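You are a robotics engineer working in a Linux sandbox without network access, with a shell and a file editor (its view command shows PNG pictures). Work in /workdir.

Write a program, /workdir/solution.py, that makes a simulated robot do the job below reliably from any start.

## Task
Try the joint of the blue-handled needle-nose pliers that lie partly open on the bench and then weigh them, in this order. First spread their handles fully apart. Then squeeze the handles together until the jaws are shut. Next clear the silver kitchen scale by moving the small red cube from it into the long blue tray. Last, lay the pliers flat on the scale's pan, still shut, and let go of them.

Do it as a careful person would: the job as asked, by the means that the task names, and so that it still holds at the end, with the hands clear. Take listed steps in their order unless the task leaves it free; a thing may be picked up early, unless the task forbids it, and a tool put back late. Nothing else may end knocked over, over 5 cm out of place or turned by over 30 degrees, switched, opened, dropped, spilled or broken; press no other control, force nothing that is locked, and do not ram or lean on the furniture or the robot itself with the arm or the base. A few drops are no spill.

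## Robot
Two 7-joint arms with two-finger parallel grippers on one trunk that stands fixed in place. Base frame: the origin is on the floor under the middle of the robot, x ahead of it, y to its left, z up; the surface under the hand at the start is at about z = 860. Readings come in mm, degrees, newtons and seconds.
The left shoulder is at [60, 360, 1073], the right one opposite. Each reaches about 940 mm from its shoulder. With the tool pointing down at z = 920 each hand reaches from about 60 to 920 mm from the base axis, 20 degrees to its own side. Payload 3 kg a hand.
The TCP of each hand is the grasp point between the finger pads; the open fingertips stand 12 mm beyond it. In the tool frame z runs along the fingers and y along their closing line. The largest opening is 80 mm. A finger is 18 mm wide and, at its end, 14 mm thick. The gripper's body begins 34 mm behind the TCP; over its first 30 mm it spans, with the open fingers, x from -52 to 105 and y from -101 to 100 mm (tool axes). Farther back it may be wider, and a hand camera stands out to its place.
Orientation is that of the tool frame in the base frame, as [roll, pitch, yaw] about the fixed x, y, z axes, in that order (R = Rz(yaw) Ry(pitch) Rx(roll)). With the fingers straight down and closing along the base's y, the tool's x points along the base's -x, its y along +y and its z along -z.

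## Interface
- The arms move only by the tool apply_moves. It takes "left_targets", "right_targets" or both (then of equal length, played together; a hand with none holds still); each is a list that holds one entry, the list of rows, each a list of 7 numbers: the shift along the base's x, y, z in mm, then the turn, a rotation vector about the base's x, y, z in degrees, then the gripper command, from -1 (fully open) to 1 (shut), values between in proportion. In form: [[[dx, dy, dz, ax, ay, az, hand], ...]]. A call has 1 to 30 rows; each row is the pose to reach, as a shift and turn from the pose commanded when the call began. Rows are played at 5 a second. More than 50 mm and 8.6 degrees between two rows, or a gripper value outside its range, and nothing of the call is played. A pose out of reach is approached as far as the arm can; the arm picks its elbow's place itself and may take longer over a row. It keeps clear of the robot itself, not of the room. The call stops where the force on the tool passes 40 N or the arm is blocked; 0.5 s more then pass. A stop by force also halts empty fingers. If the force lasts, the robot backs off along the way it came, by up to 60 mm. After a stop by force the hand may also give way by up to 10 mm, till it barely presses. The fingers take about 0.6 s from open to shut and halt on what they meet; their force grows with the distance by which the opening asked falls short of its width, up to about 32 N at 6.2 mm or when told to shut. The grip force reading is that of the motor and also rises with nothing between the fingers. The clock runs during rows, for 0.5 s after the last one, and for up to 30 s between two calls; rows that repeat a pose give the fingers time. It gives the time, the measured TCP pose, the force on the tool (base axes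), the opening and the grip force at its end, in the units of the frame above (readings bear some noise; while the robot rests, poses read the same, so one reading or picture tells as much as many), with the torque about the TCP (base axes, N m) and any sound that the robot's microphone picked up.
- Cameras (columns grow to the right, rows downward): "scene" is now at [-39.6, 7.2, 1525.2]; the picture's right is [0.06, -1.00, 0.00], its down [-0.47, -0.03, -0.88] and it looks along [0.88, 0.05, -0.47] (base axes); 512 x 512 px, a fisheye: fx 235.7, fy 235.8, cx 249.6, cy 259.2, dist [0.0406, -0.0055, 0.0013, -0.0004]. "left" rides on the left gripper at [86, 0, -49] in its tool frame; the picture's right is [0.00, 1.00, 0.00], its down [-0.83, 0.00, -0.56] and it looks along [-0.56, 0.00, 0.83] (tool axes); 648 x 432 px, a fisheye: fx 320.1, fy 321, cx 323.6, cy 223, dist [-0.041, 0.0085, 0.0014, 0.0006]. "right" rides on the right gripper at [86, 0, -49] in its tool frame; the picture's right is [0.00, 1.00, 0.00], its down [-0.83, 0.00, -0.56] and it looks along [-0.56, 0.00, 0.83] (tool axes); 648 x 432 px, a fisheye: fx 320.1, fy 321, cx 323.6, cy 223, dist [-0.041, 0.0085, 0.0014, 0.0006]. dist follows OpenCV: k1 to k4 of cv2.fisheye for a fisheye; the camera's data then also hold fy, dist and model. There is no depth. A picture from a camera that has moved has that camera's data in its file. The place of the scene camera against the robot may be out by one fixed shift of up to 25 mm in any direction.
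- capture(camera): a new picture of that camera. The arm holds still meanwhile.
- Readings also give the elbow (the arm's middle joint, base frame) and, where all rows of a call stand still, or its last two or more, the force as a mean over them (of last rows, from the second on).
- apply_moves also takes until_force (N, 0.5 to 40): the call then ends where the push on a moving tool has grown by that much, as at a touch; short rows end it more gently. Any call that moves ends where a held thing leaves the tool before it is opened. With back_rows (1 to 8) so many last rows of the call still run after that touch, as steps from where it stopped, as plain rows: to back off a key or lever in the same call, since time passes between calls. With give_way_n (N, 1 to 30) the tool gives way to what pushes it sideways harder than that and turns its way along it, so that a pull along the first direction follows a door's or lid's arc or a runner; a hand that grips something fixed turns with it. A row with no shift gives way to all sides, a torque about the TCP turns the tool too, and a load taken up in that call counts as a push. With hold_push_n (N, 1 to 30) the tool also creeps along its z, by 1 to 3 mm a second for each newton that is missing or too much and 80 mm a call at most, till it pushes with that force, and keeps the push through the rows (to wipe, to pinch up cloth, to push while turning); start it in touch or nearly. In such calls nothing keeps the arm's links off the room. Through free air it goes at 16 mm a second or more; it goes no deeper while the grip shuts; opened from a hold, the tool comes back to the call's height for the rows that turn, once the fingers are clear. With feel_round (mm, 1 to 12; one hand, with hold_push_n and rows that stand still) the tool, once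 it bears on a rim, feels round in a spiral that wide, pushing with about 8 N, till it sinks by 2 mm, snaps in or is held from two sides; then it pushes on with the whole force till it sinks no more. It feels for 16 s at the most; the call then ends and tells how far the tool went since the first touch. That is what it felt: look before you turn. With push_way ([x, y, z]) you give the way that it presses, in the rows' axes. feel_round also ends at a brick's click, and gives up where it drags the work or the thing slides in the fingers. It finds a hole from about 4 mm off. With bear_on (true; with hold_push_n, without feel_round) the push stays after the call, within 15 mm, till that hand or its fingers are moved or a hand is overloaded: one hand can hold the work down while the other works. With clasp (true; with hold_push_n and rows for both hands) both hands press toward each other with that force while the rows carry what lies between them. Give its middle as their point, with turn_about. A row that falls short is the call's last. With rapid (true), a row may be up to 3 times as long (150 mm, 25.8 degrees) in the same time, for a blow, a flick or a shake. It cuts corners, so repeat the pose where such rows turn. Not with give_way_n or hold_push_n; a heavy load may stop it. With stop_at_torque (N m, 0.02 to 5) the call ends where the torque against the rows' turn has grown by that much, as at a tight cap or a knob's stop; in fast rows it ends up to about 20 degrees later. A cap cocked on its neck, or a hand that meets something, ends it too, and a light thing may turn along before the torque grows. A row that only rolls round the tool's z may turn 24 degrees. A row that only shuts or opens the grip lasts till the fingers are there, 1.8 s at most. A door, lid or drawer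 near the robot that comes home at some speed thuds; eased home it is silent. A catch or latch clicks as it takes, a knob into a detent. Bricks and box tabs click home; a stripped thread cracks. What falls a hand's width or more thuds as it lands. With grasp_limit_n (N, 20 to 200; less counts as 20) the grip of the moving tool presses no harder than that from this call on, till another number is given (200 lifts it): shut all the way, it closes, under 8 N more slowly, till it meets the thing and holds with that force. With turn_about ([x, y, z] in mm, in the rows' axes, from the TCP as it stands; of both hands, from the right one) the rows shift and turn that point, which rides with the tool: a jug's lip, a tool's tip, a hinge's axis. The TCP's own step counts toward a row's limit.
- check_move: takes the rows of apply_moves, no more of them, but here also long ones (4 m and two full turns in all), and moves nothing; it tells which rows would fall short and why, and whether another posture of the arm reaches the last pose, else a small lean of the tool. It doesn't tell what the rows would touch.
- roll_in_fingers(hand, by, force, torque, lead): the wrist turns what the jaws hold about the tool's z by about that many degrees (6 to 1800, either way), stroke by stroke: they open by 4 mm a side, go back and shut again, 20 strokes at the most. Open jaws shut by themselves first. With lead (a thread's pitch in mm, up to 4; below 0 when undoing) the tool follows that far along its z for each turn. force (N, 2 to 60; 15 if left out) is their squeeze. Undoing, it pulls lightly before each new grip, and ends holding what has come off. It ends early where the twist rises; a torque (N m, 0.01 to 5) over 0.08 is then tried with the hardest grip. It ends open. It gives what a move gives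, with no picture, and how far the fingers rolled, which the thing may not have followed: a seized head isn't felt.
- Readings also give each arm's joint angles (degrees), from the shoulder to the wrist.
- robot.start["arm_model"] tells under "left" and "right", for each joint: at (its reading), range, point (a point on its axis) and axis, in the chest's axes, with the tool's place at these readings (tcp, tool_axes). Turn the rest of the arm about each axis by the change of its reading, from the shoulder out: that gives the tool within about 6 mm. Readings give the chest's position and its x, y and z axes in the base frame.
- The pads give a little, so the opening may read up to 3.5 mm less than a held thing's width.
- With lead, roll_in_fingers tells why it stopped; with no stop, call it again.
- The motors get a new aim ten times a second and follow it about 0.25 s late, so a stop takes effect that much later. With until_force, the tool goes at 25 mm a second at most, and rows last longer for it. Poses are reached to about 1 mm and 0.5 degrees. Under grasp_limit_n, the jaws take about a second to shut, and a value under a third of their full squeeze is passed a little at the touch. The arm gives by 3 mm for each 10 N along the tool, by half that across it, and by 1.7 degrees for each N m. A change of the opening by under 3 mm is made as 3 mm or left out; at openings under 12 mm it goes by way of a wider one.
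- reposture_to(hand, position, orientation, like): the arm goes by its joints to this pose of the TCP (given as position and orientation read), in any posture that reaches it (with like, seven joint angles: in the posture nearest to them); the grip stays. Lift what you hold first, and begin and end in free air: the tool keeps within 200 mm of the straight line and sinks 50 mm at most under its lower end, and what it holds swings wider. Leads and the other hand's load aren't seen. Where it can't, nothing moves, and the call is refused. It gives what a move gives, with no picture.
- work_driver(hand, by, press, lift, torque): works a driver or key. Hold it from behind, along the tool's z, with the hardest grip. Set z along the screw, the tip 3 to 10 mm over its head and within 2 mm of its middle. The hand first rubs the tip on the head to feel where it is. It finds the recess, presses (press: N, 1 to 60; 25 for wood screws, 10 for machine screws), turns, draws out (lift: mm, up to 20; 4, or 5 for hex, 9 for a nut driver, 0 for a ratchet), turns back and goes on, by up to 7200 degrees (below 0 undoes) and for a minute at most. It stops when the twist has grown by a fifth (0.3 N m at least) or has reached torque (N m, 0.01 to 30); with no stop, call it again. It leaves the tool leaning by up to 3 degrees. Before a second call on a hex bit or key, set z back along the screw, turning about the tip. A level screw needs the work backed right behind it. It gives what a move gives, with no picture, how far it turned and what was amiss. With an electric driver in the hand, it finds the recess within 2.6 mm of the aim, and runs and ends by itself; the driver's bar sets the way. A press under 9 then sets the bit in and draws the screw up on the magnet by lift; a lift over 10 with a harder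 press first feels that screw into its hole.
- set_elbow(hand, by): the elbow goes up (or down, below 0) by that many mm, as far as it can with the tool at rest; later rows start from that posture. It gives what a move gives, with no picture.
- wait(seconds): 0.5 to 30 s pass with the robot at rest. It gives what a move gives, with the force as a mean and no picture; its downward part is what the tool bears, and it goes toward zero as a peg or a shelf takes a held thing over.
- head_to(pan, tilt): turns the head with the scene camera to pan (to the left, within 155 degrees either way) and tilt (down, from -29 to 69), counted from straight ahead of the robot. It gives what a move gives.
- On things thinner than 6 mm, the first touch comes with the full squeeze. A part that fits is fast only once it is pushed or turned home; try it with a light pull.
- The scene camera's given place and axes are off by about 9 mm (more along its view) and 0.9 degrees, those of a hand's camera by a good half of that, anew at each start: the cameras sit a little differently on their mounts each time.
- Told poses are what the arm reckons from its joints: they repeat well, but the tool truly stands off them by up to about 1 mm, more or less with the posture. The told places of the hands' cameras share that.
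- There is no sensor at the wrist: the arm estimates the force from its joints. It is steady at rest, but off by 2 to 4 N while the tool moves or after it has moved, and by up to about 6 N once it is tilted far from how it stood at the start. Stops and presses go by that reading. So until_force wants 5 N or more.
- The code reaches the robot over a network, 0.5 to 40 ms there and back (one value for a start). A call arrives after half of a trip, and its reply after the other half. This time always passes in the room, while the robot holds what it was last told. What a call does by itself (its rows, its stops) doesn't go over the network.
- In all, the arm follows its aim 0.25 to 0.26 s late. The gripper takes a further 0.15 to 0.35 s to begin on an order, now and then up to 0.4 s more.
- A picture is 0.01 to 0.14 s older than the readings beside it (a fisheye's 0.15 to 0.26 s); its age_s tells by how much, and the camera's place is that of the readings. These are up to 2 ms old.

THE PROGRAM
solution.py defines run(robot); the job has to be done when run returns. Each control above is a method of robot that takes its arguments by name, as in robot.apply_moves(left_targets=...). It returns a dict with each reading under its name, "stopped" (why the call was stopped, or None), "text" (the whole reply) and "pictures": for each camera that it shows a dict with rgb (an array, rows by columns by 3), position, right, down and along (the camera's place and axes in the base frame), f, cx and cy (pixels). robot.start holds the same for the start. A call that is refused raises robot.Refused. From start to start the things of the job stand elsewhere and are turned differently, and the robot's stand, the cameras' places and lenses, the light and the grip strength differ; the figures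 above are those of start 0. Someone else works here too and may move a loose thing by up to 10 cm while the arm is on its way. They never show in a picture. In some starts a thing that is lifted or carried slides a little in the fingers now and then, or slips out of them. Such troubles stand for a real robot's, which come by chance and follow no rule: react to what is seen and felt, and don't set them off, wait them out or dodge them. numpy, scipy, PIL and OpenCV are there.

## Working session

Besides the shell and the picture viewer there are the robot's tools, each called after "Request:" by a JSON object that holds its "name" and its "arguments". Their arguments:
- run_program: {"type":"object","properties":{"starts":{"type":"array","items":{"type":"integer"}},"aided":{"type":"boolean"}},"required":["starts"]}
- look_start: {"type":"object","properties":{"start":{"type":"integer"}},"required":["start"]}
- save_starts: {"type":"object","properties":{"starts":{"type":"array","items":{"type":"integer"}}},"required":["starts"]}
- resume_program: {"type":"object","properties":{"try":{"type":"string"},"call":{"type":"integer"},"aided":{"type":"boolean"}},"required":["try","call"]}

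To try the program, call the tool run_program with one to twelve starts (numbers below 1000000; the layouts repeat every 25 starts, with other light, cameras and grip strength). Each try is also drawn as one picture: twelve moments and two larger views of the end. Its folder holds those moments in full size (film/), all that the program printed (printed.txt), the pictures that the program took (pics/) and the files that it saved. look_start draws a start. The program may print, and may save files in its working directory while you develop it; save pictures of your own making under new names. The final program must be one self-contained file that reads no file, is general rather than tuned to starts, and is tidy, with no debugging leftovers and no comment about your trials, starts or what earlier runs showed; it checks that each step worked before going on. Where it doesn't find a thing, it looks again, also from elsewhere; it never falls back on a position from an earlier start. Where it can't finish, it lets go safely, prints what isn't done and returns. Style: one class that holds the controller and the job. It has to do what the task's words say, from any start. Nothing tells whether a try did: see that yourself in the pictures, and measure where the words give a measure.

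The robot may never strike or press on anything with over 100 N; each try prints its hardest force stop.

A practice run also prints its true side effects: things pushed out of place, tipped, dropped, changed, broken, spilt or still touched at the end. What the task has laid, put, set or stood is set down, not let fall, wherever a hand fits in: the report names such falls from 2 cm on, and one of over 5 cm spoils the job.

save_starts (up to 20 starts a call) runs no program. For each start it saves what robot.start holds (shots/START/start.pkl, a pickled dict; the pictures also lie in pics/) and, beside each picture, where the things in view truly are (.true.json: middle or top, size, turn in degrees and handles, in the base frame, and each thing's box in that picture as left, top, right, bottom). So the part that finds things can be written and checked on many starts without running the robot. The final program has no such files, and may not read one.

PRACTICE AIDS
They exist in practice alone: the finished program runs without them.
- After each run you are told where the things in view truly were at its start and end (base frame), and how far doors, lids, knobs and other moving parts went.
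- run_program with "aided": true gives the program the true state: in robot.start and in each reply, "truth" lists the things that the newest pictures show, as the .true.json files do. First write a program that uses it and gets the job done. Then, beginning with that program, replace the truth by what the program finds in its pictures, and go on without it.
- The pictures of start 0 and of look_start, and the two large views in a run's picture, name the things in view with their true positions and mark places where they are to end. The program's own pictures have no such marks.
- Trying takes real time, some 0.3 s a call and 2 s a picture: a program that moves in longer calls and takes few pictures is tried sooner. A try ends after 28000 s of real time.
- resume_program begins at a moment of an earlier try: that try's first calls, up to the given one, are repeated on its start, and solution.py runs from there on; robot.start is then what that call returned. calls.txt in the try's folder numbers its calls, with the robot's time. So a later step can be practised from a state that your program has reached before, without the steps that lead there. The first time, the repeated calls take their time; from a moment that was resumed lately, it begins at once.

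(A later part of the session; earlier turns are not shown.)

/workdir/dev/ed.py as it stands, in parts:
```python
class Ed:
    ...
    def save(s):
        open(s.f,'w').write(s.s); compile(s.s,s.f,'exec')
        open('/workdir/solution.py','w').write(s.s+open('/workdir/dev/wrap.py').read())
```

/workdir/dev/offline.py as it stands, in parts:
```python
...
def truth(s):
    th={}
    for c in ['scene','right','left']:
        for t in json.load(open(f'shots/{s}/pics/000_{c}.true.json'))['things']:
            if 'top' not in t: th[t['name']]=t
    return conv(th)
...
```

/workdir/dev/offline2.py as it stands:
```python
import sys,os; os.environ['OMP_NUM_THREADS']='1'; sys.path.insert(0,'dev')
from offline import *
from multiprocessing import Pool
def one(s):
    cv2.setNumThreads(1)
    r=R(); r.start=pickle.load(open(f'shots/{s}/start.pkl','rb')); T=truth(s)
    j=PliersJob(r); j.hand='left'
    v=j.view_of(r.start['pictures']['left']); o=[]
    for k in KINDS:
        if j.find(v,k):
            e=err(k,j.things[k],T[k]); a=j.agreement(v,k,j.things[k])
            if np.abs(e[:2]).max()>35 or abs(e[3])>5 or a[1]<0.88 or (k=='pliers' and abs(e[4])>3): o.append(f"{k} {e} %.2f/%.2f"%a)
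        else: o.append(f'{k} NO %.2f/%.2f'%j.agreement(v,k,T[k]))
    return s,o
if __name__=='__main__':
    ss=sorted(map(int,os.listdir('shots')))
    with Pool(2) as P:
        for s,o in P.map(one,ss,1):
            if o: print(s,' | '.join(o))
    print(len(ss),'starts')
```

```bash
cd /workdir && sed -n 420,800p main.py
```

```text
        return self.cube_in_tray()

    def weigh_pliers(self):
        if self.things["pliers"][4] > NEARLY_SHUT and not self.squeeze_handles():
            return False
        if not self.pliers_on_pan():
            plan = self.prepare_pliers(self.weighing_plans)
            if plan is None:
                return False
            self.transfer(plan, "pliers", onto="scale")
            self.look_at("pliers")
        return self.pliers_on_pan()

    def check_result(self):
        """Look at everything from above with the hands clear, and mend what is amiss."""
        self.survey()
        if self.cube_in_tray() and self.pliers_on_pan(JOINT_TOLERANCE + 2.0):
            return True
        if self.clear_scale():
            self.look_at("pliers")
            self.weigh_pliers()
        return False

    def cube_in_tray(self):
        return plane_distance(self.things["cube"], self.box("tray")) < -(TRAY_WALL + 12.0)

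    def pliers_on_pan(self, joint_limit=JOINT_TOLERANCE):
        pliers = self.things["pliers"]
        pan = box_on(self.things["scale"], PAN, np.array(PAN_SIZE) / 2, self.box("scale")[2])
        return (np.linalg.norm(placed([MIDDLE_STATION, 0.0], pliers) - pan[0][:2]) < 20.0
                and plane_distance(footprint("pliers", pliers), pan).max() < 12.0
                and np.abs(pliers[5:]).max() < 5.0 and pliers[4] < joint_limit)

    def prepare_pliers(self, planner):
        """Get a plan for the left hand; where the pliers lie badly for it, move them first."""
        if not self.things:
            self.survey()
        self.calibrate()
        plan = self.approach("pliers", planner)
        if plan is None:
            self.move_pliers_aside()
            plan = self.approach("pliers", planner)
        return plan

    def move_pliers_aside(self):
        """Take the pliers by one handle, which leaves the joint be, to where there is room."""
        for hand in SIDE:
            if not self.relocation_plans(hand):
                continue
            self.use(hand)
            self.calibrate()
            plan = self.approach("pliers", self.relocation_plans)
            if plan is not None:
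                self.transfer(plan, "pliers")
                break
        self.use("left")
        self.look_at("pliers")

    # ----------------------------------------------------------------- planning

    def box(self, kind):
        return bounding_box(kind, self.things[kind])

    def obstacles(self, besides):
        return [box for kind in KINDS if kind != besides for box in solid_parts(kind, self.things[kind])]

    def level_under(self, points):
        levels = np.full(points.shape[:-1], self.bench)
        for kind, height in (("tray", TRAY_FLOOR), ("scale", SIZE["scale"][2])):
            if kind in self.things:
                levels = np.where(plane_distance(points, self.box(kind)) < 0.0, self.bench + height, levels)
        return levels

    def gripping_level(self, point):
        """How low the fingertips go for a point of the pliers' underside."""
        return max(self.level_under(point), point[2] - 5.0) + TIP_GAP

    def room(self, hand, pose, opening, boxes):
        """The least margin that a hand pose leaves, to the things and to the arm's reach."""
        reach = min(spare_reach(hand, pose), spare_reach(hand, raised(pose, APPROACH)) + LEAST_ROOM)
        if reach < 0.0 or not wrist_allows(hand, pose):
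            return -1.0
        points = hand_points(pose, opening)
        return min(reach, clearance(points, boxes), points[-len(BODY_POINTS):, 2].min() - self.bench - 12.0)

    def plan(self, cost, room, grasp, opening, width=None, firm=True):
        """A way of taking a thing; lean, turning and tight margins make it dearer."""
        turn = unwound(self.hand, grasp)[3] - self.pose()[3]
        cost += abs(grasp[4]) + 2.0 * abs(grasp[5]) + 0.06 * abs(turn) + 2.0 * max(GOOD_ROOM - room, 0.0)
        return SimpleNamespace(cost=cost, grasp=grasp, opening=opening, width=width, firm=firm,
                               goal=None, release=None)

    def deliveries(self, hand, kind, plans, goals):
        """The ways of taking a thing, joined with each (cost, goal) at which it can then be let go."""
        boxes = self.obstacles(kind)
        for plan in sorted(plans, key=lambda plan: plan.cost):
            if self.has_failed(plan):
                continue
            opening = plan.width + RELEASE_PLAY
            for cost, goal in goals:
                release = at_level(carried(plan.grasp, self.things[kind], goal), goal[2] + TIP_GAP, opening)
                room = self.room(hand, release, opening, boxes)
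                if room >= LEAST_ROOM:
                    swing = unwound(hand, release)[3] - unwound(hand, plan.grasp)[3]
                    total = plan.cost + cost + 0.1 * abs(swing) + 2.0 * max(GOOD_ROOM - room, 0.0)
                    yield SimpleNamespace(**{**vars(plan), "cost": total, "goal": goal, "release": release})

    def has_failed(self, plan):
        return any(alike(plan.grasp, grasp, 8.0, 12.0) for grasp in self.failed_grasps)

    def grasps_across(self, hand, pliers, station, opening, least, turns=(0.0, 180.0)):
        """Hand poses, with their room, that close across the pliers' middle line."""
        point = on_pliers([station, 0.0], pliers)
        level, boxes = self.gripping_level(point), self.obstacles("pliers")
        for turn, tilt in product(turns, (0, 8, 16)):
            yaw = pliers[3] + turn
            grasp = finger_pose(point, level, yaw, leaning_out(hand, point, yaw, tilt), 0.0, opening)
            room = self.room(hand, grasp, opening, boxes)
            if room >= least:
                yield grasp, room

    def squeeze_station(self, joint):
        stations = np.arange(HOLD_STATION, 26.0, -2.0)
        return next((s for s in stations if handle_span(joint, s)[1] < MAX_OPENING - 10.0), stations[-1])

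    def has_room_to_work(self, pliers, least):
        """Whether the left hand can spread, squeeze and take the pliers where they lie."""
        spread = np.r_[placed([4.0, 0.0], pliers), pliers[2:4], FULLY_OPEN, 0.0, 0.0]
        swept = np.vstack([footprint("pliers", pliers), footprint("pliers", spread)])
        if min(plane_distance(swept, self.box(kind)).min() for kind in SIZE) < least:
            return False
        needs = ((SPREAD_STATION, 56.0), (self.squeeze_station(FULLY_OPEN) + 4.0, MAX_OPENING),
                 (HOLD_STATION, MAX_OPENING))
        return all(next(self.grasps_across("left", pliers, station, opening, least), None)
                   for station, opening in needs)

    def spread_plans(self, hand):
        pliers = self.things["pliers"]
        if self.has_room_to_work(pliers, LEAST_ROOM):
            for grasp, room in self.grasps_across(hand, pliers, SPREAD_STATION, 56.0, LEAST_ROOM):
                yield self.plan(0.0, room, grasp, 0.0)

    def squeeze_plans(self, hand):
        pliers = self.things["pliers"]
        station = self.squeeze_station(pliers[4])
        firm = station >= FIRM_STATION
        width = handle_span(0.0 if firm else NEARLY_SHUT, station)[1]
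        for grasp, room in self.grasps_across(hand, pliers, station, MAX_OPENING, 2.0):
            yield self.plan(0.0, room, grasp, MAX_OPENING, width, firm)

    def weighing_plans(self, hand):
        """The pliers stay level when held by the flats of their head or the straight of their handles.

        The head is taken with the handles under the camera. The pan has room along its diagonals.
        """
        pliers, scale = self.things["pliers"], self.things["scale"]
        handles = handle_span(0.0, HOLD_STATION)[1]
        grips = ((0.0, HEAD_STATION, HEAD_WIDTH, HEAD_WIDTH + 22.0, (180.0,)),
                 (40.0, HOLD_STATION, handles, handles + 20.0, (0.0, 180.0)))
        plans = [self.plan(cost, room, grasp, opening, width) for cost, station, width, opening, turns in grips
                 for grasp, room in self.grasps_across(hand, pliers, station, opening, 2.0, turns)]
        goals = [(0.0, np.r_[placed(PAN, scale) - turned([MIDDLE_STATION, 0.0], yaw), self.box("scale")[2], yaw, 0, 0, 0])
                 for yaw in scale[3] + np.arange(45.0, 360.0, 90.0)]
        return self.deliveries(hand, "pliers", plans, goals)

    def cube_may_rest(self, pose):
        """Whether there is flat ground for the cube under a pose."""
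        scale, *others = (plane_distance(pose, box) for box in self.obstacles("cube"))
        return min(others) > 24.0 and not -8.0 < scale < 24.0

    def cube_plans(self, hand):
        """Where something lies close by, the cube is taken higher up, askew or with less play.

        Its way should lead over flat ground, on which it would not tumble if it fell.
        """
        cube, tray = self.things["cube"], self.things["tray"]
        width, boxes, plans = SIZE["cube"][0], self.obstacles("cube"), []
        for face, askew, tilt, play, gap in product(range(0, 360, 90), (0, 22, -22), range(-40, 41, 10),
                                                    (28.0, 12.0), (6.0, 14.0, 20.0)):
            opening = width * np.abs(turned([1.0, 0.0], askew)).sum() + play
            grasp = finger_pose(cube, cube[2] + gap, cube[3] + face + askew, tilt, 0.0, opening)
            room = self.room(hand, grasp, opening, boxes)
            if room >= 2.0:
                plans.append(self.plan(2.0 * abs(askew) + 3.0 * gap - play, room, grasp, opening, width))
        goals = []
        for along in range(-120, 121, 30):
            place = placed([along, 0.0], tray)
            way = np.linspace(cube[:2], place, int(np.linalg.norm(place - cube[:2]) / 5.0) + 2)
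            cost = 0.002 * along ** 2 + 1.5 * sum(not self.cube_may_rest(point) for point in way)
            goals += [(cost, np.r_[place, tray[2] + TRAY_FLOOR, cube[3] + turn]) for turn in range(-150, 181, 30)]
        return islice(self.deliveries(hand, "cube", plans, goals), 300)

    def free_sites(self):
        """Places on the free bench where the pliers can be worked on, the nearest first."""
        pliers = self.things["pliers"]
        free = self.free_bench()
        middle = placed([VIEW_STATION, 0.0], pliers)
        changes = lattice(range(-204, 205, 12), range(-204, 205, 12), range(-90, 91, 15))
        effort = np.hypot(changes[:, 0], changes[:, 1]) + 1.2 * np.abs(changes[:, 2])
        changes = changes[np.argsort(effort)][np.sort(effort) > 10.0]
        for least in (GOOD_ROOM, 2 * LEAST_ROOM):
            for dx, dy, turn in changes:
                yaw = pliers[3] + turn
                site = np.r_[middle + [dx, dy] - turned([VIEW_STATION, 0.0], yaw), self.bench, yaw, pliers[4], 0, 0]
                ground = footprint("pliers", np.r_[site[:4], FULLY_OPEN, 0.0, 0.0])[:, :2]
                cells = np.clip(np.rint((ground - MAP[0, 0]) / MAP_CELL).astype(int), 0, np.array(free.shape) - 1)
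                if free[cells[:, 0], cells[:, 1]].min() >= least and self.has_room_to_work(site, least):
                    yield site

    def relocation_plans(self, hand):
        pliers, boxes, plans = self.things["pliers"], self.obstacles("pliers"), []
        width = 2.0 * HANDLE_RADIUS
        opening = width + 17.0
        for side, index in product((1.0, -1.0), (32, 42, 50)):
            before, point, after = on_pliers(handle_line(pliers[4], side)[index - 1:index + 2], pliers)
            heading = np.degrees(np.arctan2(after[1] - before[1], after[0] - before[0]))
            for yaw, tilt, roll in product((heading, heading + 180.0), (0, 10, 20, 30), (0, 6, -6)):
                lean = leaning_out(hand, point, yaw, tilt)
                grasp = finger_pose(point, self.gripping_level(point) - 0.5, yaw, lean, roll, opening)
                room = self.room(hand, grasp, opening, boxes)
                if room >= LEAST_ROOM:
                    plans.append(self.plan(0.2 * index, room, grasp, opening, width))
        for site in self.free_sites() if plans else ():
            found = list(self.deliveries(hand, "pliers", plans, [(0.0, site)]))
            if found:
                return found
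        return []

    def best_plan(self, planner):
        """The cheapest plan that hasn't failed before and whose poses the arm agrees to."""
        plans = [plan for plan in planner(self.hand) if not self.has_failed(plan)]
        for plan in sorted(plans, key=lambda plan: plan.cost)[:12]:
            poses = [raised(plan.grasp, APPROACH), plan.grasp]
            if plan.release is not None:
                poses.append(plan.release)
            rows = self.rows(self.path(poses, (250.0, 40.0)))
            reply = self.robot.check_move(**{self.hand + "_targets": [rows]})
            if not any("fall short" in key for key in reply):
                return plan
        return None

    def approach(self, kind, planner):
        """Look at a thing from where a plan would take it, and return a plan made from that look."""
        for _ in range(3):
            plan = self.best_plan(planner)
            if plan is None:
                return None
            expected = self.things[kind]
            self.look_at(kind, plan.grasp)
            if alike(self.things[kind], expected, 15.0):
                break
        return self.best_plan(planner)

    def carrying_lift(self, plan, kind):
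        """The lift at which the hand and its load just pass over everything on their way."""
        held = np.vstack([hand_points(plan.grasp, plan.width), footprint(kind, self.things[kind])])
        lift = 8.0
        for pose in self.path([plan.release], CARRY_PACE):
            points = pose[:2] + turned(held[:, :2] - plan.grasp[:2], pose[3] - plan.grasp[3])
            for box in self.obstacles(kind):
                over = plane_distance(points, box) < 6.0
                if over.any():
                    lift = max(lift, box[2] + CARRY_CLEARANCE - held[over, 2].min())
        return lift

    # ----------------------------------------------------------------- handling

    def hover(self, plan, kind):
        """Go down to just over a grasp; true if a last look shows the thing where the plan has it."""
        self.travel(raised(plan.grasp, APPROACH), opening=plan.opening)
        if self.lower(raised(plan.grasp, HOVER), 8.0) > 3.0:
            return self.back_off(plan)
        return not self.has_gone(self.capture(), kind) or self.back_off(plan)

    def take(self, plan, kind):
        """Go down round a thing and shut the fingers; true if they meet it as planned."""
        if not self.hover(plan, kind):
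            return False
        if self.lower(plan.grasp, 8.0) > 3.0:
            return self.back_off(plan)
        self.set_opening(plan.width, gently=True)
        if plan.firm:
            self.set_opening(0.0)
            self.holding = self.holds(plan)
            if not self.holding:
                self.set_opening(plan.opening)
                return self.back_off(plan)
        return True

    def holds(self, plan):
        return abs(self.opening() - plan.width) < 5.0

    def transfer(self, plan, kind, onto=None):
        """Take a thing, carry it, set it down and look at everything anew."""
        if not self.take(plan, kind):
            return
        start = self.things[kind]
        self.carry(plan, kind, onto)
        if self.holds(plan):
            self.lower(at_level(self.pose(), self.level_under(self.pose()[:2]) - 1.0, plan.width), 6.0)
            self.things[kind] = carried(start, plan.grasp, self.pose())
        self.release(plan.width + RELEASE_PLAY)
        self.survey()

    def carry(self, plan, kind, onto):
        """Carry the load to over its goal, low and in stages.

        A load that sags is carried higher, but a cube that has slid goes no farther than it must.
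        The load is brought back if the way is blocked or the goal has gone.
        """
        start, gripped, extra = self.things[kind], self.opening(), 0.0
        over_start = raised(plan.grasp, self.carrying_lift(plan, kind))
        over_goal = raised(plan.release, over_start[2] - plan.release[2])
        for stage in self.path([over_start, over_goal], CARRY_STAGE):
            moved = self.move([raised(stage, extra)], CARRY_PACE)
            self.things[kind] = carried(start, plan.grasp, self.pose())
            if not self.holds(plan):
                return
            if not moved:
                break
            sag = self.sag(kind, gripped)
            if kind == "cube" and sag > 0.0 and self.cube_may_rest(self.things[kind]):
                return
            if sag > extra + 7.0:
                extra = sag
                self.move([raised(stage, extra)], CARRY_PACE)
        else:
            if onto is None or not self.has_gone(self.capture(), onto):
                return
        self.failed_grasps.append(plan.grasp)
        self.move([raised(over_start, extra)], CARRY_PACE)

    def sag(self, kind, gripped):
        """How much lower the load hangs than when it was taken; the worst where that isn't known.

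        The pads yield further to a cube that has slid to their ends. The pliers are looked at.
        """
        if kind == "cube":
            return DEEPEST_SAG if self.opening() < gripped - 0.7 else 0.0
        expected, view = self.things[kind], self.capture()
        pose = self.fit(view, kind, expected, (expected, np.array([4.0, 4.0, 2.0, 4.0, 1.0, 10.0, 3.0])))
        seen, match = self.agreement(view, kind, pose)
        if seen > 0.2 and match < 0.5:
            return DEEPEST_SAG
        return footprint(kind, expected)[:, 2].min() - footprint(kind, pose)[:, 2].min()

    def release(self, opening):
        self.set_opening(min(opening, MAX_OPENING), gently=True)
        self.holding = False
        self.rise()

    def lower(self, pose, force):
        """Go down to a pose or until something is in the way; return the height that is left."""
        left = self.pose()[2] - pose[2]
        for _ in range(3):
            before = left
            self.move([pose], TOUCH_PACE, until_force=force)
            left = self.pose()[2] - pose[2]
            if not self.readings["stopped"] or left < 4.0 or before - left < 2.0:
                break
        return left

    def land(self, pose):
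        """Feel for the bench under a pose and take up the pose over it; false if something is there."""
        depth = TIP_GAP + 7.0
        error = self.lower(raised(pose, -depth), 6.0) - depth + TIP_GAP
        if abs(error) > 5.0:
            return False
        self.bench += error
        for thing in self.things.values():
            thing[2] += error
        return self.move([raised(pose, error)], TOUCH_PACE)

    def back_off(self, failed_plan=None):
        """Leave after meeting something unforeseen, and look at everything anew."""
        if failed_plan is not None:
            self.failed_grasps.append(failed_plan.grasp)
        self.rise()
        self.survey()
        return False
```

```bash
cd /workdir && sed -n 800,1170p main.py
```

```text
    def let_go(self):
        """Set down whatever is held and lift the hand clear."""
        try:
            if self.holding:
                self.lower(raised(self.pose(), self.bench - self.pose()[2]), 6.0)
                self.release(self.opening() + 14.0)
            self.rise()
        except self.robot.Refused as error:
            print("The hand could not be withdrawn:", error)

    # ------------------------------------------------------------------- motion

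    def use(self, hand):
        """Park the other arm at its side and work with this one."""
        if hand != self.hand:
            self.hand = "right" if hand == "left" else "left"
            self.travel(np.array([450.0, 440.0 * SIDE[self.hand], 1200.0, 0.0, 0.0, 0.0]))
            self.hand = hand

    def pose(self):
        axes = Rotation.from_euler("xyz", self.readings[self.hand + "_orientation"], degrees=True)
        roll, pitch, yaw = Rotation.from_matrix(axes.as_matrix() @ POINTING_DOWN).as_euler("xyz", degrees=True)
        return unwound(self.hand, np.r_[self.readings[self.hand + "_position"], yaw, -pitch, roll])

    def opening(self):
        return self.readings[self.hand + "_opening"]

    def path(self, waypoints, pace):
        """Poses from the present one through the waypoints, one for each row."""
        poses, start = [], self.pose()
        for goal in waypoints:
            goal = unwound(self.hand, goal)
            change = goal - start
            count = int(max(np.linalg.norm(change[:3]) / pace[0], np.linalg.norm(change[3:]) / pace[1])) + 1
            poses += [within_reach(self.hand, start + change * (k + 1) / count) for k in range(count)]
            start = goal
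        return poses

    def rows(self, poses, openings=None):
        """Rows of a call that begins at the present pose."""
        start, rows, turn = self.pose(), [], np.zeros(3)
        for pose, opening in zip(poses, openings or [self.grip[self.hand]] * len(poses)):
            short = Rotation.from_matrix(rotation(pose) @ rotation(start).T).as_rotvec(degrees=True)
            long = short * (1.0 - 360.0 / max(np.linalg.norm(short), 1e-9))
            turn = short if np.linalg.norm(short - turn) <= np.linalg.norm(long - turn) else long
            command = np.clip(1.0 - 2.0 * opening / MAX_OPENING, -1.0, 1.0)
            rows.append([float(value) for value in (*(pose[:3] - start[:3]), *turn, command)])
        return rows

    def play(self, poses, openings=None, **options):
        rows = self.rows(poses, openings)
        self.readings.update(self.robot.apply_moves(**{self.hand + "_targets": [rows]}, **options))
        return not self.readings["stopped"]

    def move(self, waypoints, pace, **options):
        """Move through the waypoints; true if the hand got to the last one."""
        poses = self.path(waypoints, pace)
        poses.append(poses[-1])
        for first in range(0, len(poses), 30):
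            if not self.play(poses[first:first + 30], **options):
                return False
        miss = self.pose() - poses[-1]
        return np.linalg.norm(miss[:3]) < 5.0 and np.abs(wrap(miss[3:])).max() < 3.0

    def travel(self, goal, opening=None):
        """Go to a pose in free air, over the top of the things."""
        if opening is not None:
            self.grip[self.hand] = opening
        start = self.pose()
        waypoints = [goal]
        if np.linalg.norm((goal - start)[:2]) > 80.0 or abs(wrap(goal[3] - start[3])) > 20.0:
            height = self.bench + VIEW_HEIGHT
            waypoints = [raised(pose, height - pose[2]) for pose in (start, goal) if pose[2] < height - 5.0] + [goal]
        if not (self.move(waypoints, FREE_PACE) or self.move([goal], CARRY_PACE, until_force=15.0)):
            raise RuntimeError("the arm did not get where it was sent")
        if opening is not None and abs(self.opening() - opening) > 2.0:
            self.set_opening(opening)

    def rise(self):
        self.move([raised(self.pose(), 20.0), raised(self.pose(), APPROACH + 10.0)], CARRY_PACE)

    def set_opening(self, opening, gently=False):
        count = int(abs(opening - self.opening()) / 4.0) + 1 if gently else 1
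        openings = [*np.linspace(self.opening(), opening, count + 1)[1:], opening, opening]
        self.grip[self.hand] = opening
        self.play([self.pose()] * len(openings), openings)

    # ------------------------------------------------------------------ looking

    def survey(self):
        """Find all things from above, going on to other lookouts while one is missing."""
        missing = list(KINDS)
        for number, lookout in enumerate(LOOKOUTS):
            x, y, z, yaw = lookout
            side = SIDE[self.hand]
            self.travel(np.array([x, side * y, z, side * yaw, 0.0, 0.0]), opening=MAX_OPENING)
            view = self.capture()
            missing = [kind for kind in missing if not self.find(view, kind)]
            if number == 0:
                self.overview = view
            if not missing:
                self.overview.things = dict(self.things)
                return
        raise RuntimeError("not found: " + ", ".join(missing))

    def viewpoint(self, kind, yaw, tilt):
        """The pose from which the hand camera looks at a thing from close by."""
        thing = self.things[kind]
        point = np.r_[placed([VIEW_STATION if kind == "pliers" else 0.0, 0.0], thing), thing[2]]
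        pose = np.array([0.0, 0.0, thing[2] + VIEW_HEIGHT, yaw, np.clip(tilt, -24.0, 8.0), 0.0])
        eye, sight = rotation(pose) @ CAMERA_PLACE, rotation(pose) @ CAMERA_AXIS
        pose[:2] = (point - eye + sight * (VIEW_HEIGHT + eye[2]) / sight[2])[:2]
        return within_reach(self.hand, pose)

    def look_at(self, kind, like=None):
        """Update the things from close by, with the hand turned like a given pose or as it is."""
        like = self.pose() if like is None else like
        for again in (False, True):
            pose = self.viewpoint(kind, like[3], like[4])
            if not wrist_allows(self.hand, pose):
                pose = self.viewpoint(kind, bearing(self.hand, pose), 0.0)
            self.travel(pose, opening=MAX_OPENING)
            view = self.capture()
            unfound = [other for other in KINDS if not self.update(view, other)]
            if kind not in unfound and (again or not any(self.has_gone(view, other) for other in unfound)):
                return view
            self.survey()
            like = np.r_[like[:3], bearing(self.hand, self.things[kind]), 0.0, 0.0]
        return None

    def calibrate(self):
        """Find how the hand camera sits on its mount, from the pliers seen from two sides."""
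        for _ in range(3):
            if self.hand in self.calibrated:
                return
            views, poses = [], []
            for turn in (-55.0, 55.0):
                yaw = bearing(self.hand, self.things["pliers"]) + SIDE[self.hand] * turn
                view = self.look_at("pliers", np.array([0.0, 0.0, 0.0, yaw, 0.0, 0.0]))
                if view is not None:
                    views.append(view)
                    poses.append(self.things["pliers"])
            if len(views) == 2 and self.fit_mount(views, poses):
                self.calibrated.add(self.hand)
                for view, kind in product([self.overview, views[-1]], KINDS):
                    self.update(view, kind)

    def capture(self):
        self.readings.update(self.robot.capture(camera=self.hand))
        return self.view_of(self.readings["pictures"][self.hand])

    def view_of(self, picture):
        rays = self.rays[self.hand]
        axes = Rotation.from_matrix(np.column_stack([picture[name] for name in ("right", "down", "along")])).as_matrix()
        height = picture["position"][2] - self.bench
        usable = ((rays[..., 2] > np.cos(np.radians(LENS_ANGLE))) & (rays @ axes[2] < -height / SIGHT_RANGE)
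                  & ~hidden_by_hand(rays @ (axes.T @ rotation(self.pose())), self.opening()))
        evidence = colour_evidence(picture["rgb"], usable, picture["f"] / height)
        edges = {kind: rays[colour_edges(evidence[kind] * (rays @ axes[2] < -0.35))] for kind in KINDS}
        return SimpleNamespace(hand=self.hand, picture=picture, axes=axes, evidence=evidence, edges=edges)

    def camera(self, view, mount=None):
        """The true place and axes of the camera of a view."""
        mount = self.mount[view.hand] if mount is None else mount
        return (np.asarray(view.picture["position"]) + view.axes @ mount[:3],
                view.axes @ Rotation.from_rotvec(mount[3:], degrees=True).as_matrix())

    def sample(self, view, image, points):
        """The values of an image at points of the room; zero outside the picture."""
        eye, axes = self.camera(view)
        columns, rows = (np.rint(value).astype(int) for value in lens_pixels(view.picture, (points - eye) @ axes))
        inside = (rows >= 0) & (rows < image.shape[0]) & (columns >= 0) & (columns < image.shape[1])
        return np.where(inside, image[np.where(inside, rows, 0), np.where(inside, columns, 0)], 0)

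    def find(self, view, kind):
        """Look for a thing where it was and then in the whole view; true if it is found."""
        found = kind in self.things and self.update(view, kind, 0.6) or self.accept(view, kind, self.guesses(view, kind))
        if found and kind == "scale":
            self.orient_scale(view)
        return found

    def update(self, view, kind, least_seen=None):
        """Correct a thing's pose from a view that looks down on enough of it; false if it is not there."""
        points = coloured_part(kind, self.things[kind])
        rays = points - self.camera(view)[0]
        seen = (self.sample(view, view.evidence[kind], points) != 0) & (rays[:, 2] < -0.5 * np.linalg.norm(rays, axis=1))
        return seen.mean() > (least_seen or LEAST_SEEN[kind]) and self.accept(view, kind, [self.things[kind]])

    def has_gone(self, view, kind):
        seen, match = self.agreement(view, kind, self.things[kind])
        return seen > 0.3 and match < 0.35

    def accept(self, view, kind, guesses):
        """Fit each guess and keep the best fit, if it is a good one."""
        fits = [self.fit(view, kind, guess) for guess in guesses]
        rated = [(*self.agreement(view, kind, pose), pose) for pose in fits]
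        least_match = 0.62 if kind == "cube" and kind in self.things else 0.78
        good = [(match, pose) for seen, match, pose in rated if seen > 0.8 * LEAST_SEEN[kind] and match > least_match]
        if not good:
            return False
        self.things[kind] = max(good, key=lambda entry: entry[0])[1]
        return True

    def orient_scale(self, view):
        """Point the scale's yaw to its end with the greenish display and the dark button."""
        scale = self.things["scale"]
        image = np.log(cv2.blur(view.picture["rgb"], (3, 3)) + 5.0)
        square = lattice(np.linspace(-1.0, 1.0, 15), np.linspace(-1.0, 1.0, 15))
        scores = []
        for way in (1.0, -1.0):
            display, button = (at_height(placed(way * zone, scale), self.box("scale")[2])
                               for zone in (DISPLAY + square * [11.0, 30.0], BUTTON + square * 15.0))
            greenness = self.sample(view, image @ [-0.5, 1.0, -0.5], display)
            darkest, brightest = np.percentile(self.sample(view, image[..., 1], button), [8, 70])
            covered = (self.sample(view, view.evidence["cube"], button) >= 0).any()
            scores.append(8.0 * np.percentile(greenness, 92) + (0.0 if covered else brightest - darkest))
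        scale[3] += 180.0 * np.argmax(scores)

    def guesses(self, view, kind):
        """Rough poses of a thing from its colour alone."""
        if kind == "cube":
            return self.cube_guesses(view)
        z = self.bench + (2.0 * HANDLE_RADIUS if kind == "pliers" else SIZE[kind][2])
        seen = self.sample(view, view.evidence[kind], at_height(MAP, z)).astype(np.float32)
        seen[~self.bench_top(view) & (seen > 0)] = 0.0
        if kind == "pliers":
            shapes = [np.array([0.0, 0.0, 0.0, yaw, joint, 0.0, 0.0]) for yaw in range(0, 360, 6) for joint in (2, 14, 27)]
        else:
            shapes = [np.array([0.0, 0.0, 0.0, yaw]) for yaw in range(0, 180, 6)]
        best_score, best = 0.0, []
        for shape in shapes:
            cells = np.rint(coloured_part(kind, shape)[:, :2] / MAP_CELL).astype(int)
            half = np.abs(cells).max() + 9
            inside = np.zeros((2 * half + 1, 2 * half + 1), np.float32)
            inside[cells[:, 0] + half, cells[:, 1] + half] = 1.0
            inside = cv2.dilate(inside, np.ones((3, 3)))
            rim = cv2.dilate(inside, np.ones((15, 15))) - cv2.dilate(inside, np.ones((3, 3)))
            template = inside / inside.sum() - 0.9 * rim / rim.sum()
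            scores = cv2.filter2D(seen, -1, template, borderType=cv2.BORDER_CONSTANT)
            cell = np.unravel_index(scores.argmax(), scores.shape)
            if scores[cell] > best_score:
                best_score, best = scores[cell], [np.r_[MAP[cell], self.bench, shape[3:]]]
        return best

    def bench_top(self, view):
        """The cells of the map within the outline of the wood that a view shows."""
        wood = (self.sample(view, view.evidence["wood"], at_height(MAP, self.bench)) > 0).astype(np.uint8)
        cells = cv2.findNonZero(cv2.morphologyEx(wood, cv2.MORPH_OPEN, np.ones((7, 7))))
        return (wood if cells is None else cv2.fillConvexPoly(np.zeros_like(wood), cv2.convexHull(cells), 1)) > 0

    def cube_guesses(self, view):
        """One guess for each third of a quarter turn and each red patch that may be the cube.

        It is first sought on the scale; red patches on the bench are then noted as other things.
        """
        eye, axes = self.camera(view)
        _, _, stats, centres = cv2.connectedComponentsWithStats((view.evidence["cube"] > 0).astype(np.uint8))
        guesses = []
        for column, row in np.rint(centres[1:][stats[1:, cv2.CC_STAT_AREA] > 40]).astype(int):
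            ray = axes @ self.rays[view.hand][row, column]
            for level in self.bench + np.array([SIZE["scale"][2], TRAY_FLOOR, 0.0]):
                point = (eye + ray * (level + 20.0 - eye[2]) / ray[2])[:2]
                if abs(self.level_under(point) - level) < 1.0:
                    break
            if "cube" in self.things:
                possible = (np.linalg.norm(point - self.things["cube"][:2]) < 200.0
                            and all(np.linalg.norm(point - other) > 30.0 for other in self.other_reds))
            else:
                possible = level > self.bench
                self.other_reds += [] if possible or "scale" not in self.things else [point]
            guesses += [np.r_[point, level, yaw] for yaw in (0.0, 30.0, 60.0) if possible]
        return guesses

    def edge_errors(self, view, kind, pose, edges, mount=None):
        """How far edges lie off a thing's silhouette, in units of their likely error."""
        eye, axes = self.camera(view, mount)
        rays = edges @ axes.T
        height = eye[2] - pose[2]
        error = 0.004 * height / np.maximum(-rays[:, 2], 0.3) ** (1 if kind == "pliers" else 2)
        return silhouette_distance(kind, pose, eye, rays) / error

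    def near_edges(self, view, kind, pose, reach):
        eye, axes = self.camera(view)
        edges = view.edges[kind]
        edges = edges[np.abs(silhouette_distance(kind, pose, eye, edges @ axes.T)) < reach]
        return edges[::len(edges) // 400 + 1]

    def resting_prior(self, kind, guess):
        """The pose that a thing at rest near a guess should have, and how far each entry may be off."""
        if kind != "pliers":
            level = self.level_under(guess) if kind == "cube" else self.bench
            return np.r_[guess[:2], level, guess[3]], np.array([20.0, 20.0, 0.01, 30.0])
        underside = footprint(kind, guess)
        beside = [plane_distance(underside, self.box(other)) for other in ("scale", "tray") if other in self.things]
        propped = any(distances.min() < -2.0 < distances.max() for distances in beside)
        lean = 8.0 if propped and self.hand in self.calibrated else 0.1
        height = lean if self.hand in self.calibrated else 4.0
        return (np.r_[guess[:2], np.median(self.level_under(underside)), guess[3:5], 0.0, 0.0],
                np.array([20.0, 20.0, height, 30.0, 30.0, lean, lean]))

    def fit(self, view, kind, guess, prior=None):
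        """The pose near a guess at which a thing's silhouette best fits the edges of its colour."""
        def residuals(pose):
            return np.r_[softened(self.edge_errors(view, kind, pose, edges), scale), (pose - expected) / doubt]

        pose = np.array(guess, float)
        for reach, scale in ((22.0, 4.0), (10.0, 1.5), (5.0, 1.0)):
            expected, doubt = prior or self.resting_prior(kind, pose)
            edges = self.near_edges(view, kind, pose, reach)
            if len(edges) < 20:
                break
            pose = least_squares(residuals, pose, x_scale=np.minimum(doubt, 1.0) ** 0.25, max_nfev=30).x
        return pose

    def agreement(self, view, kind, pose):
        """The share of a thing that a view could show, and how well its colour fills just that."""
        evidence = view.evidence[kind]
        top = coloured_part(kind, pose)
        seen = np.mean(self.sample(view, evidence, top) != 0)
        eye, axes = self.camera(view)
        middle = top.mean(0)
        radius = np.linalg.norm(top - middle, axis=1).max() + 45.0
        distance = np.linalg.norm(middle - eye)
        cone = self.rays[view.hand] @ (axes.T @ (middle - eye) / distance)
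        rows, columns = np.nonzero((evidence != 0) & (cone > np.sqrt(max(1.0 - (radius / distance) ** 2, 0.0))))
        rows, columns = rows[::len(rows) // 9000 + 1], columns[::len(rows) // 9000 + 1]
        outside = silhouette_distance(kind, pose, eye, self.rays[view.hand][rows, columns] @ axes.T)
        own = evidence[rows, columns] > 0
        blur = 0.006 * distance
        within, around = own[outside < -min(blur, 2.5)], own[(outside > 2.0 * blur) & (outside < 2.0 * blur + 10.0)]
        if len(within) < 10:
            return 0.0, 0.0
        return seen, within.mean() - (around.mean() if len(around) > 10 else 0.0)

    def fit_mount(self, views, poses):
        """Fit the camera's shift and turn on its mount; false if the views do not agree."""
        if self.overview.hand == self.hand:
            from_above = self.fit(self.overview, "pliers", poses[0])
            if self.agreement(self.overview, "pliers", from_above)[1] > 0.75:
                views, poses = views + [self.overview], poses + [from_above]
        edges = [self.near_edges(view, "pliers", pose, 3.0) for view, pose in zip(views, poses)]
        expected = np.r_[np.zeros(6), self.resting_prior("pliers", poses[0])[0]]
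        doubt = np.array([6.0, 6.0, 6.0, 0.5, 0.5, 0.5, 50.0, 50.0, 0.7, 30.0, 30.0, 0.2, 0.2])

        def errors(values):
            return [self.edge_errors(view, "pliers", values[6:], rays, values[:6])
                    for view, rays in zip(views, edges)]

        def residuals(values):
            return np.concatenate([softened(error, 2.0) for error in errors(values)] + [(values - expected) / doubt])

        values = least_squares(residuals, expected, max_nfev=40).x
        if np.linalg.norm(values[:3]) > 30.0 or max(np.median(np.abs(error)) for error in errors(values)) > 1.0:
            return False
        self.mount[self.hand] = values[:6]
        return True

    def free_bench(self):
        """For each cell of the map, the distance to the nearest unknown thing or the bench's edge."""
        wood = self.sample(self.overview, self.overview.evidence["wood"], at_height(MAP, self.bench)) > 0
        for kind, pose in self.overview.things.items():
            for box in solid_parts(kind, pose) if kind == "pliers" else [bounding_box(kind, pose)]:
                wood |= plane_distance(MAP, box) < (12.0 if kind == "pliers" else 30.0)
        wood = cv2.morphologyEx(wood.astype(np.uint8), cv2.MORPH_CLOSE, np.ones((4, 4)))
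        return cv2.distanceTransform(wood, cv2.DIST_L2, 5) * MAP_CELL


def run(robot):
    PliersJob(robot).run()
```

```bash
cd /workdir && cat dev/offline.py dev/ed.py dev/tr.sh dev/carries.py; ls; ls runs 2>/dev/null | tail -20; nproc
```

```text
import sys,pickle,json,time; sys.path.insert(0,'.')
from main import *
np.set_printoptions(precision=1,suppress=True,linewidth=200)
def truth(s):
    th={}
    for c in ['scene','right','left']:
        for t in json.load(open(f'shots/{s}/pics/000_{c}.true.json'))['things']:
            if 'top' not in t: th[t['name']]=t
    return conv(th)
def conv(th):
    h=th['pliers handle']
    T={'pliers':np.r_[h['pivot'][:2],h['pivot'][2]-5,th['needle-nose pliers']['yaw']-h['now']/2,h['now'],0,0]}
    for k,n,o in[('scale','kitchen scale',-90),('tray','parts tray',0),('cube','test cube',0)]:
        T[k]=np.r_[th[n]['centre'][:2],th[n]['foot_top_z'][0],th[n]['yaw']+o]
    return T
def err(k,a,b):
    d=a-b; p={'tray':180,'cube':90}.get(k,360); d[3]=(d[3]+p/2)%p-p/2; return d
class R: pass
if __name__=='__main__':
  for s in range(20):
    r=R(); r.start=pickle.load(open(f'shots/{s}/start.pkl','rb')); T=truth(s)
    j=PliersJob(r); j.hand='left'; t=time.time()
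    v=j.view_of(r.start['pictures']['left']); o=[]
    for k in KINDS:
        ok=j.find(v,k)
        o.append(f"{k} {err(k,j.things[k],T[k])} %.2f/%.2f"%j.agreement(v,k,j.things[k]) if ok else f'{k} NO %.2f/%.2f'%j.agreement(v,k,T[k]))
    print(s,' | '.join(o),'%.1fs'%(time.time()-t))
class Ed:
    def __init__(s,f='/workdir/main.py'): s.f=f; s.s=open(f).read()
    def rep(s,a,b,n=1):
        assert s.s.count(a)==n,(s.s.count(a),a)
        s.s=s.s.replace(a,b)
    def between(s,a,b,new):
        i=s.s.index(a); j=s.s.index(b,i+1); s.s=s.s[:i]+new+s.s[j:]
    def save(s):
        open(s.f,'w').write(s.s); compile(s.s,s.f,'exec')
        open('/workdir/solution.py','w').write(s.s+open('/workdir/dev/wrap.py').read())
#!/bin/bash
# usage: tr.sh rundir fromcall tocall [all]
awk -v a=$2 -v b=$3 '/^ +#[0-9]+/{n=substr($1,2)+0} n>=a && n<=b' $1/trace.txt | { if [ -z "$4" ]; then grep -v -- '-> None'; else cat; fi; } | sed 's/ \+/ /g; s/stopped in row \([0-9]*\) (\(left\|right\) hand): the held thing left the tool[^P]*/LEFT@\1 /; s/stopped in row \([0-9]*\) (\(left\|right\) hand): the force on the tool changed[^P]*/TOUCH@\1 /; s/search=False -> //; s/search=True/S/; s/locate //; s/\.\( \|\]\)/\1/g; s/, / /g' | cut -c1-210
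import re,sys,glob,numpy as np
np.set_printoptions(precision=0,suppress=True,linewidth=200)
def nums(s): return np.array([float(x) for x in re.findall(r'-?\d+\.?\d*',s)])
for d in sorted(p for a in sys.argv[1:] for p in glob.glob(f'runs/{a}')):
    try: L=open(d+'/trace.txt').read().split('\n')
    except: continue
    kind=None; rows=[]
    for l in L+['> release']:
        if l.startswith('> transfer'): kind='C' if 'cube' in l else 'P'; rows=[]
        elif l.startswith('> release') or l.startswith('> back_off'):
            if kind and rows:
                r0=rows[0]; s=' '.join(f"{r[0]}:{np.abs(r[1]-r0[1])[:2].max():.0f},{(r[1]-r0[1])[2]:.0f},{r[3]:.0f}°,{r[2]-r0[2]:.1f}" for r in rows if np.abs(r[1]-r0[1]).max()>2.5 or abs(r[2]-r0[2])>0.5 or r[3]>2)
                print(d[5:],kind,f'w{r0[2]} #{r0[0]}-{rows[-1][0]}',s[:230])
            kind=None
        elif kind and l.lstrip().startswith('#'):
            m=re.match(r'\s*#(\d+) t\S+ \d+r (\[.*?\]) (\[.*?\]) F\S.*?op(\S+) gf(\S+) .*P(\[.*?\]) C(\[.*?\])',l)
            if not m or float(m[5])<20: continue
            pos,ori=nums(m[2]),nums(m[3]); T=nums(m[6] if kind=='P' else m[7]); a=np.radians(ori[2]); rel=T[:3]-pos
            rel=np.array([rel[0]*np.cos(a)+rel[1]*np.sin(a),-rel[0]*np.sin(a)+rel[1]*np.cos(a),rel[2]])
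            rows.append((int(m[1]),rel,float(m[4]),T[5] if kind=='P' else 0))
dev
main.py
pics
runs
shots
solution.py
start0
summ.py
007_start4
008_start4
009_start2
009_start3
009_start4
009_start5
010_start10
010_start16
010_start17
010_start2
010_start3
010_start7
011_start10
011_start11
011_start12
011_start14
011_start19
011_start3
011_start8
011_start9
2
```

```bash
cd /workdir && python - <<'E'
import re
s=open('dev/offline2.py').read()
s=s.replace("T=truth(s)\n","T=safe_truth(s)\n")
s=s.replace("def one(s):","""def safe_truth(s):
    for k in (s,s%25,s%25+25,s%25+50,s%25+75):
        try: return truth(k)
        except KeyError: pass
def one(s):""")
open('dev/offline2.py','w').write(s)
E
time python dev/offline2.py
```

```text
5 cube NO 0.56/0.89
27 pliers NO 0.29/0.58 | cube NO 1.00/0.74
30 cube NO 0.00/0.00
36 cube NO 0.00/0.00
37 cube NO 0.00/0.00
40 scale [-0.2 -0.4  0.  -0.8] 0.94/0.87
53 cube NO 0.56/1.00
58 cube NO 0.00/0.00
68 cube NO 0.32/0.97
77 pliers NO 0.00/0.00 | cube [-10.5   1.2  -0.   -5.2] 1.00/1.00
80 starts
real	0m55.702s
user	1m48.289s
sys	0m0.440s
```

```bash
cd /workdir && cat dev/masks.py; python dev/masks.py 27 77 30 36 37 58; ls -la /tmp/*.png
```

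```text
import sys; sys.path.insert(0,'dev'); sys.path.insert(0,'.')
from offline import *
from PIL import Image, ImageDraw
def paint(v):
    im=(v.picture['rgb']*0.35).astype(np.uint8)
    for k,c in [('scale',(200,200,200)),('tray',(0,220,220)),('pliers',(60,60,255)),('cube',(255,0,0))]:
        im[v.evidence[k]>0]=c
    im[v.evidence['wood']==0]=(0,60,0)
    return im
if __name__=='__main__':
  ss=list(map(int,sys.argv[1:])); out=[]
  for s in ss:
    r=R(); r.start=pickle.load(open(f'shots/{s}/start.pkl','rb'))
    j=PliersJob(r); j.hand='left'
    v=j.view_of(r.start['pictures']['left']); a=Image.fromarray(paint(v)); ImageDraw.Draw(a).text((3,3),str(s),fill=(255,255,0)); out.append(np.array(a))
  while len(out)%3: out.append(out[0]*0)
  Image.fromarray(np.vstack([np.hstack(out[i:i+3]) for i in range(0,len(out),3)])).save('/tmp/a.png')
-rw-r--r-- 1 agent agent  905541 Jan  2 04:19 /tmp/a.png
-rw-r--r-- 1 agent agent 3258130 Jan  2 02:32 /tmp/m_left0.png
-rw-r--r-- 1 agent agent 3241742 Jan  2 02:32 /tmp/m_left1.png
-rw-r--r-- 1 agent agent 3439409 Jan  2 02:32 /tmp/m_right0.png
-rw-r--r-- 1 agent agent 3308776 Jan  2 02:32 /tmp/m_right1.png
-rw-r--r-- 1 agent agent 4426684 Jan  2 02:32 /tmp/m_scene.png
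```

```bash
cd /workdir && python - <<'E'
from PIL import Image
import numpy as np
ims=[np.array(Image.open(f'shots/{s}/pics/000_left.png').convert('RGB')) for s in (27,77,30,36,37,58)]
Image.fromarray(np.vstack([np.hstack(ims[:3]),np.hstack(ims[3:])])).save('/tmp/b.png')
E
```

```text
(no output)
```

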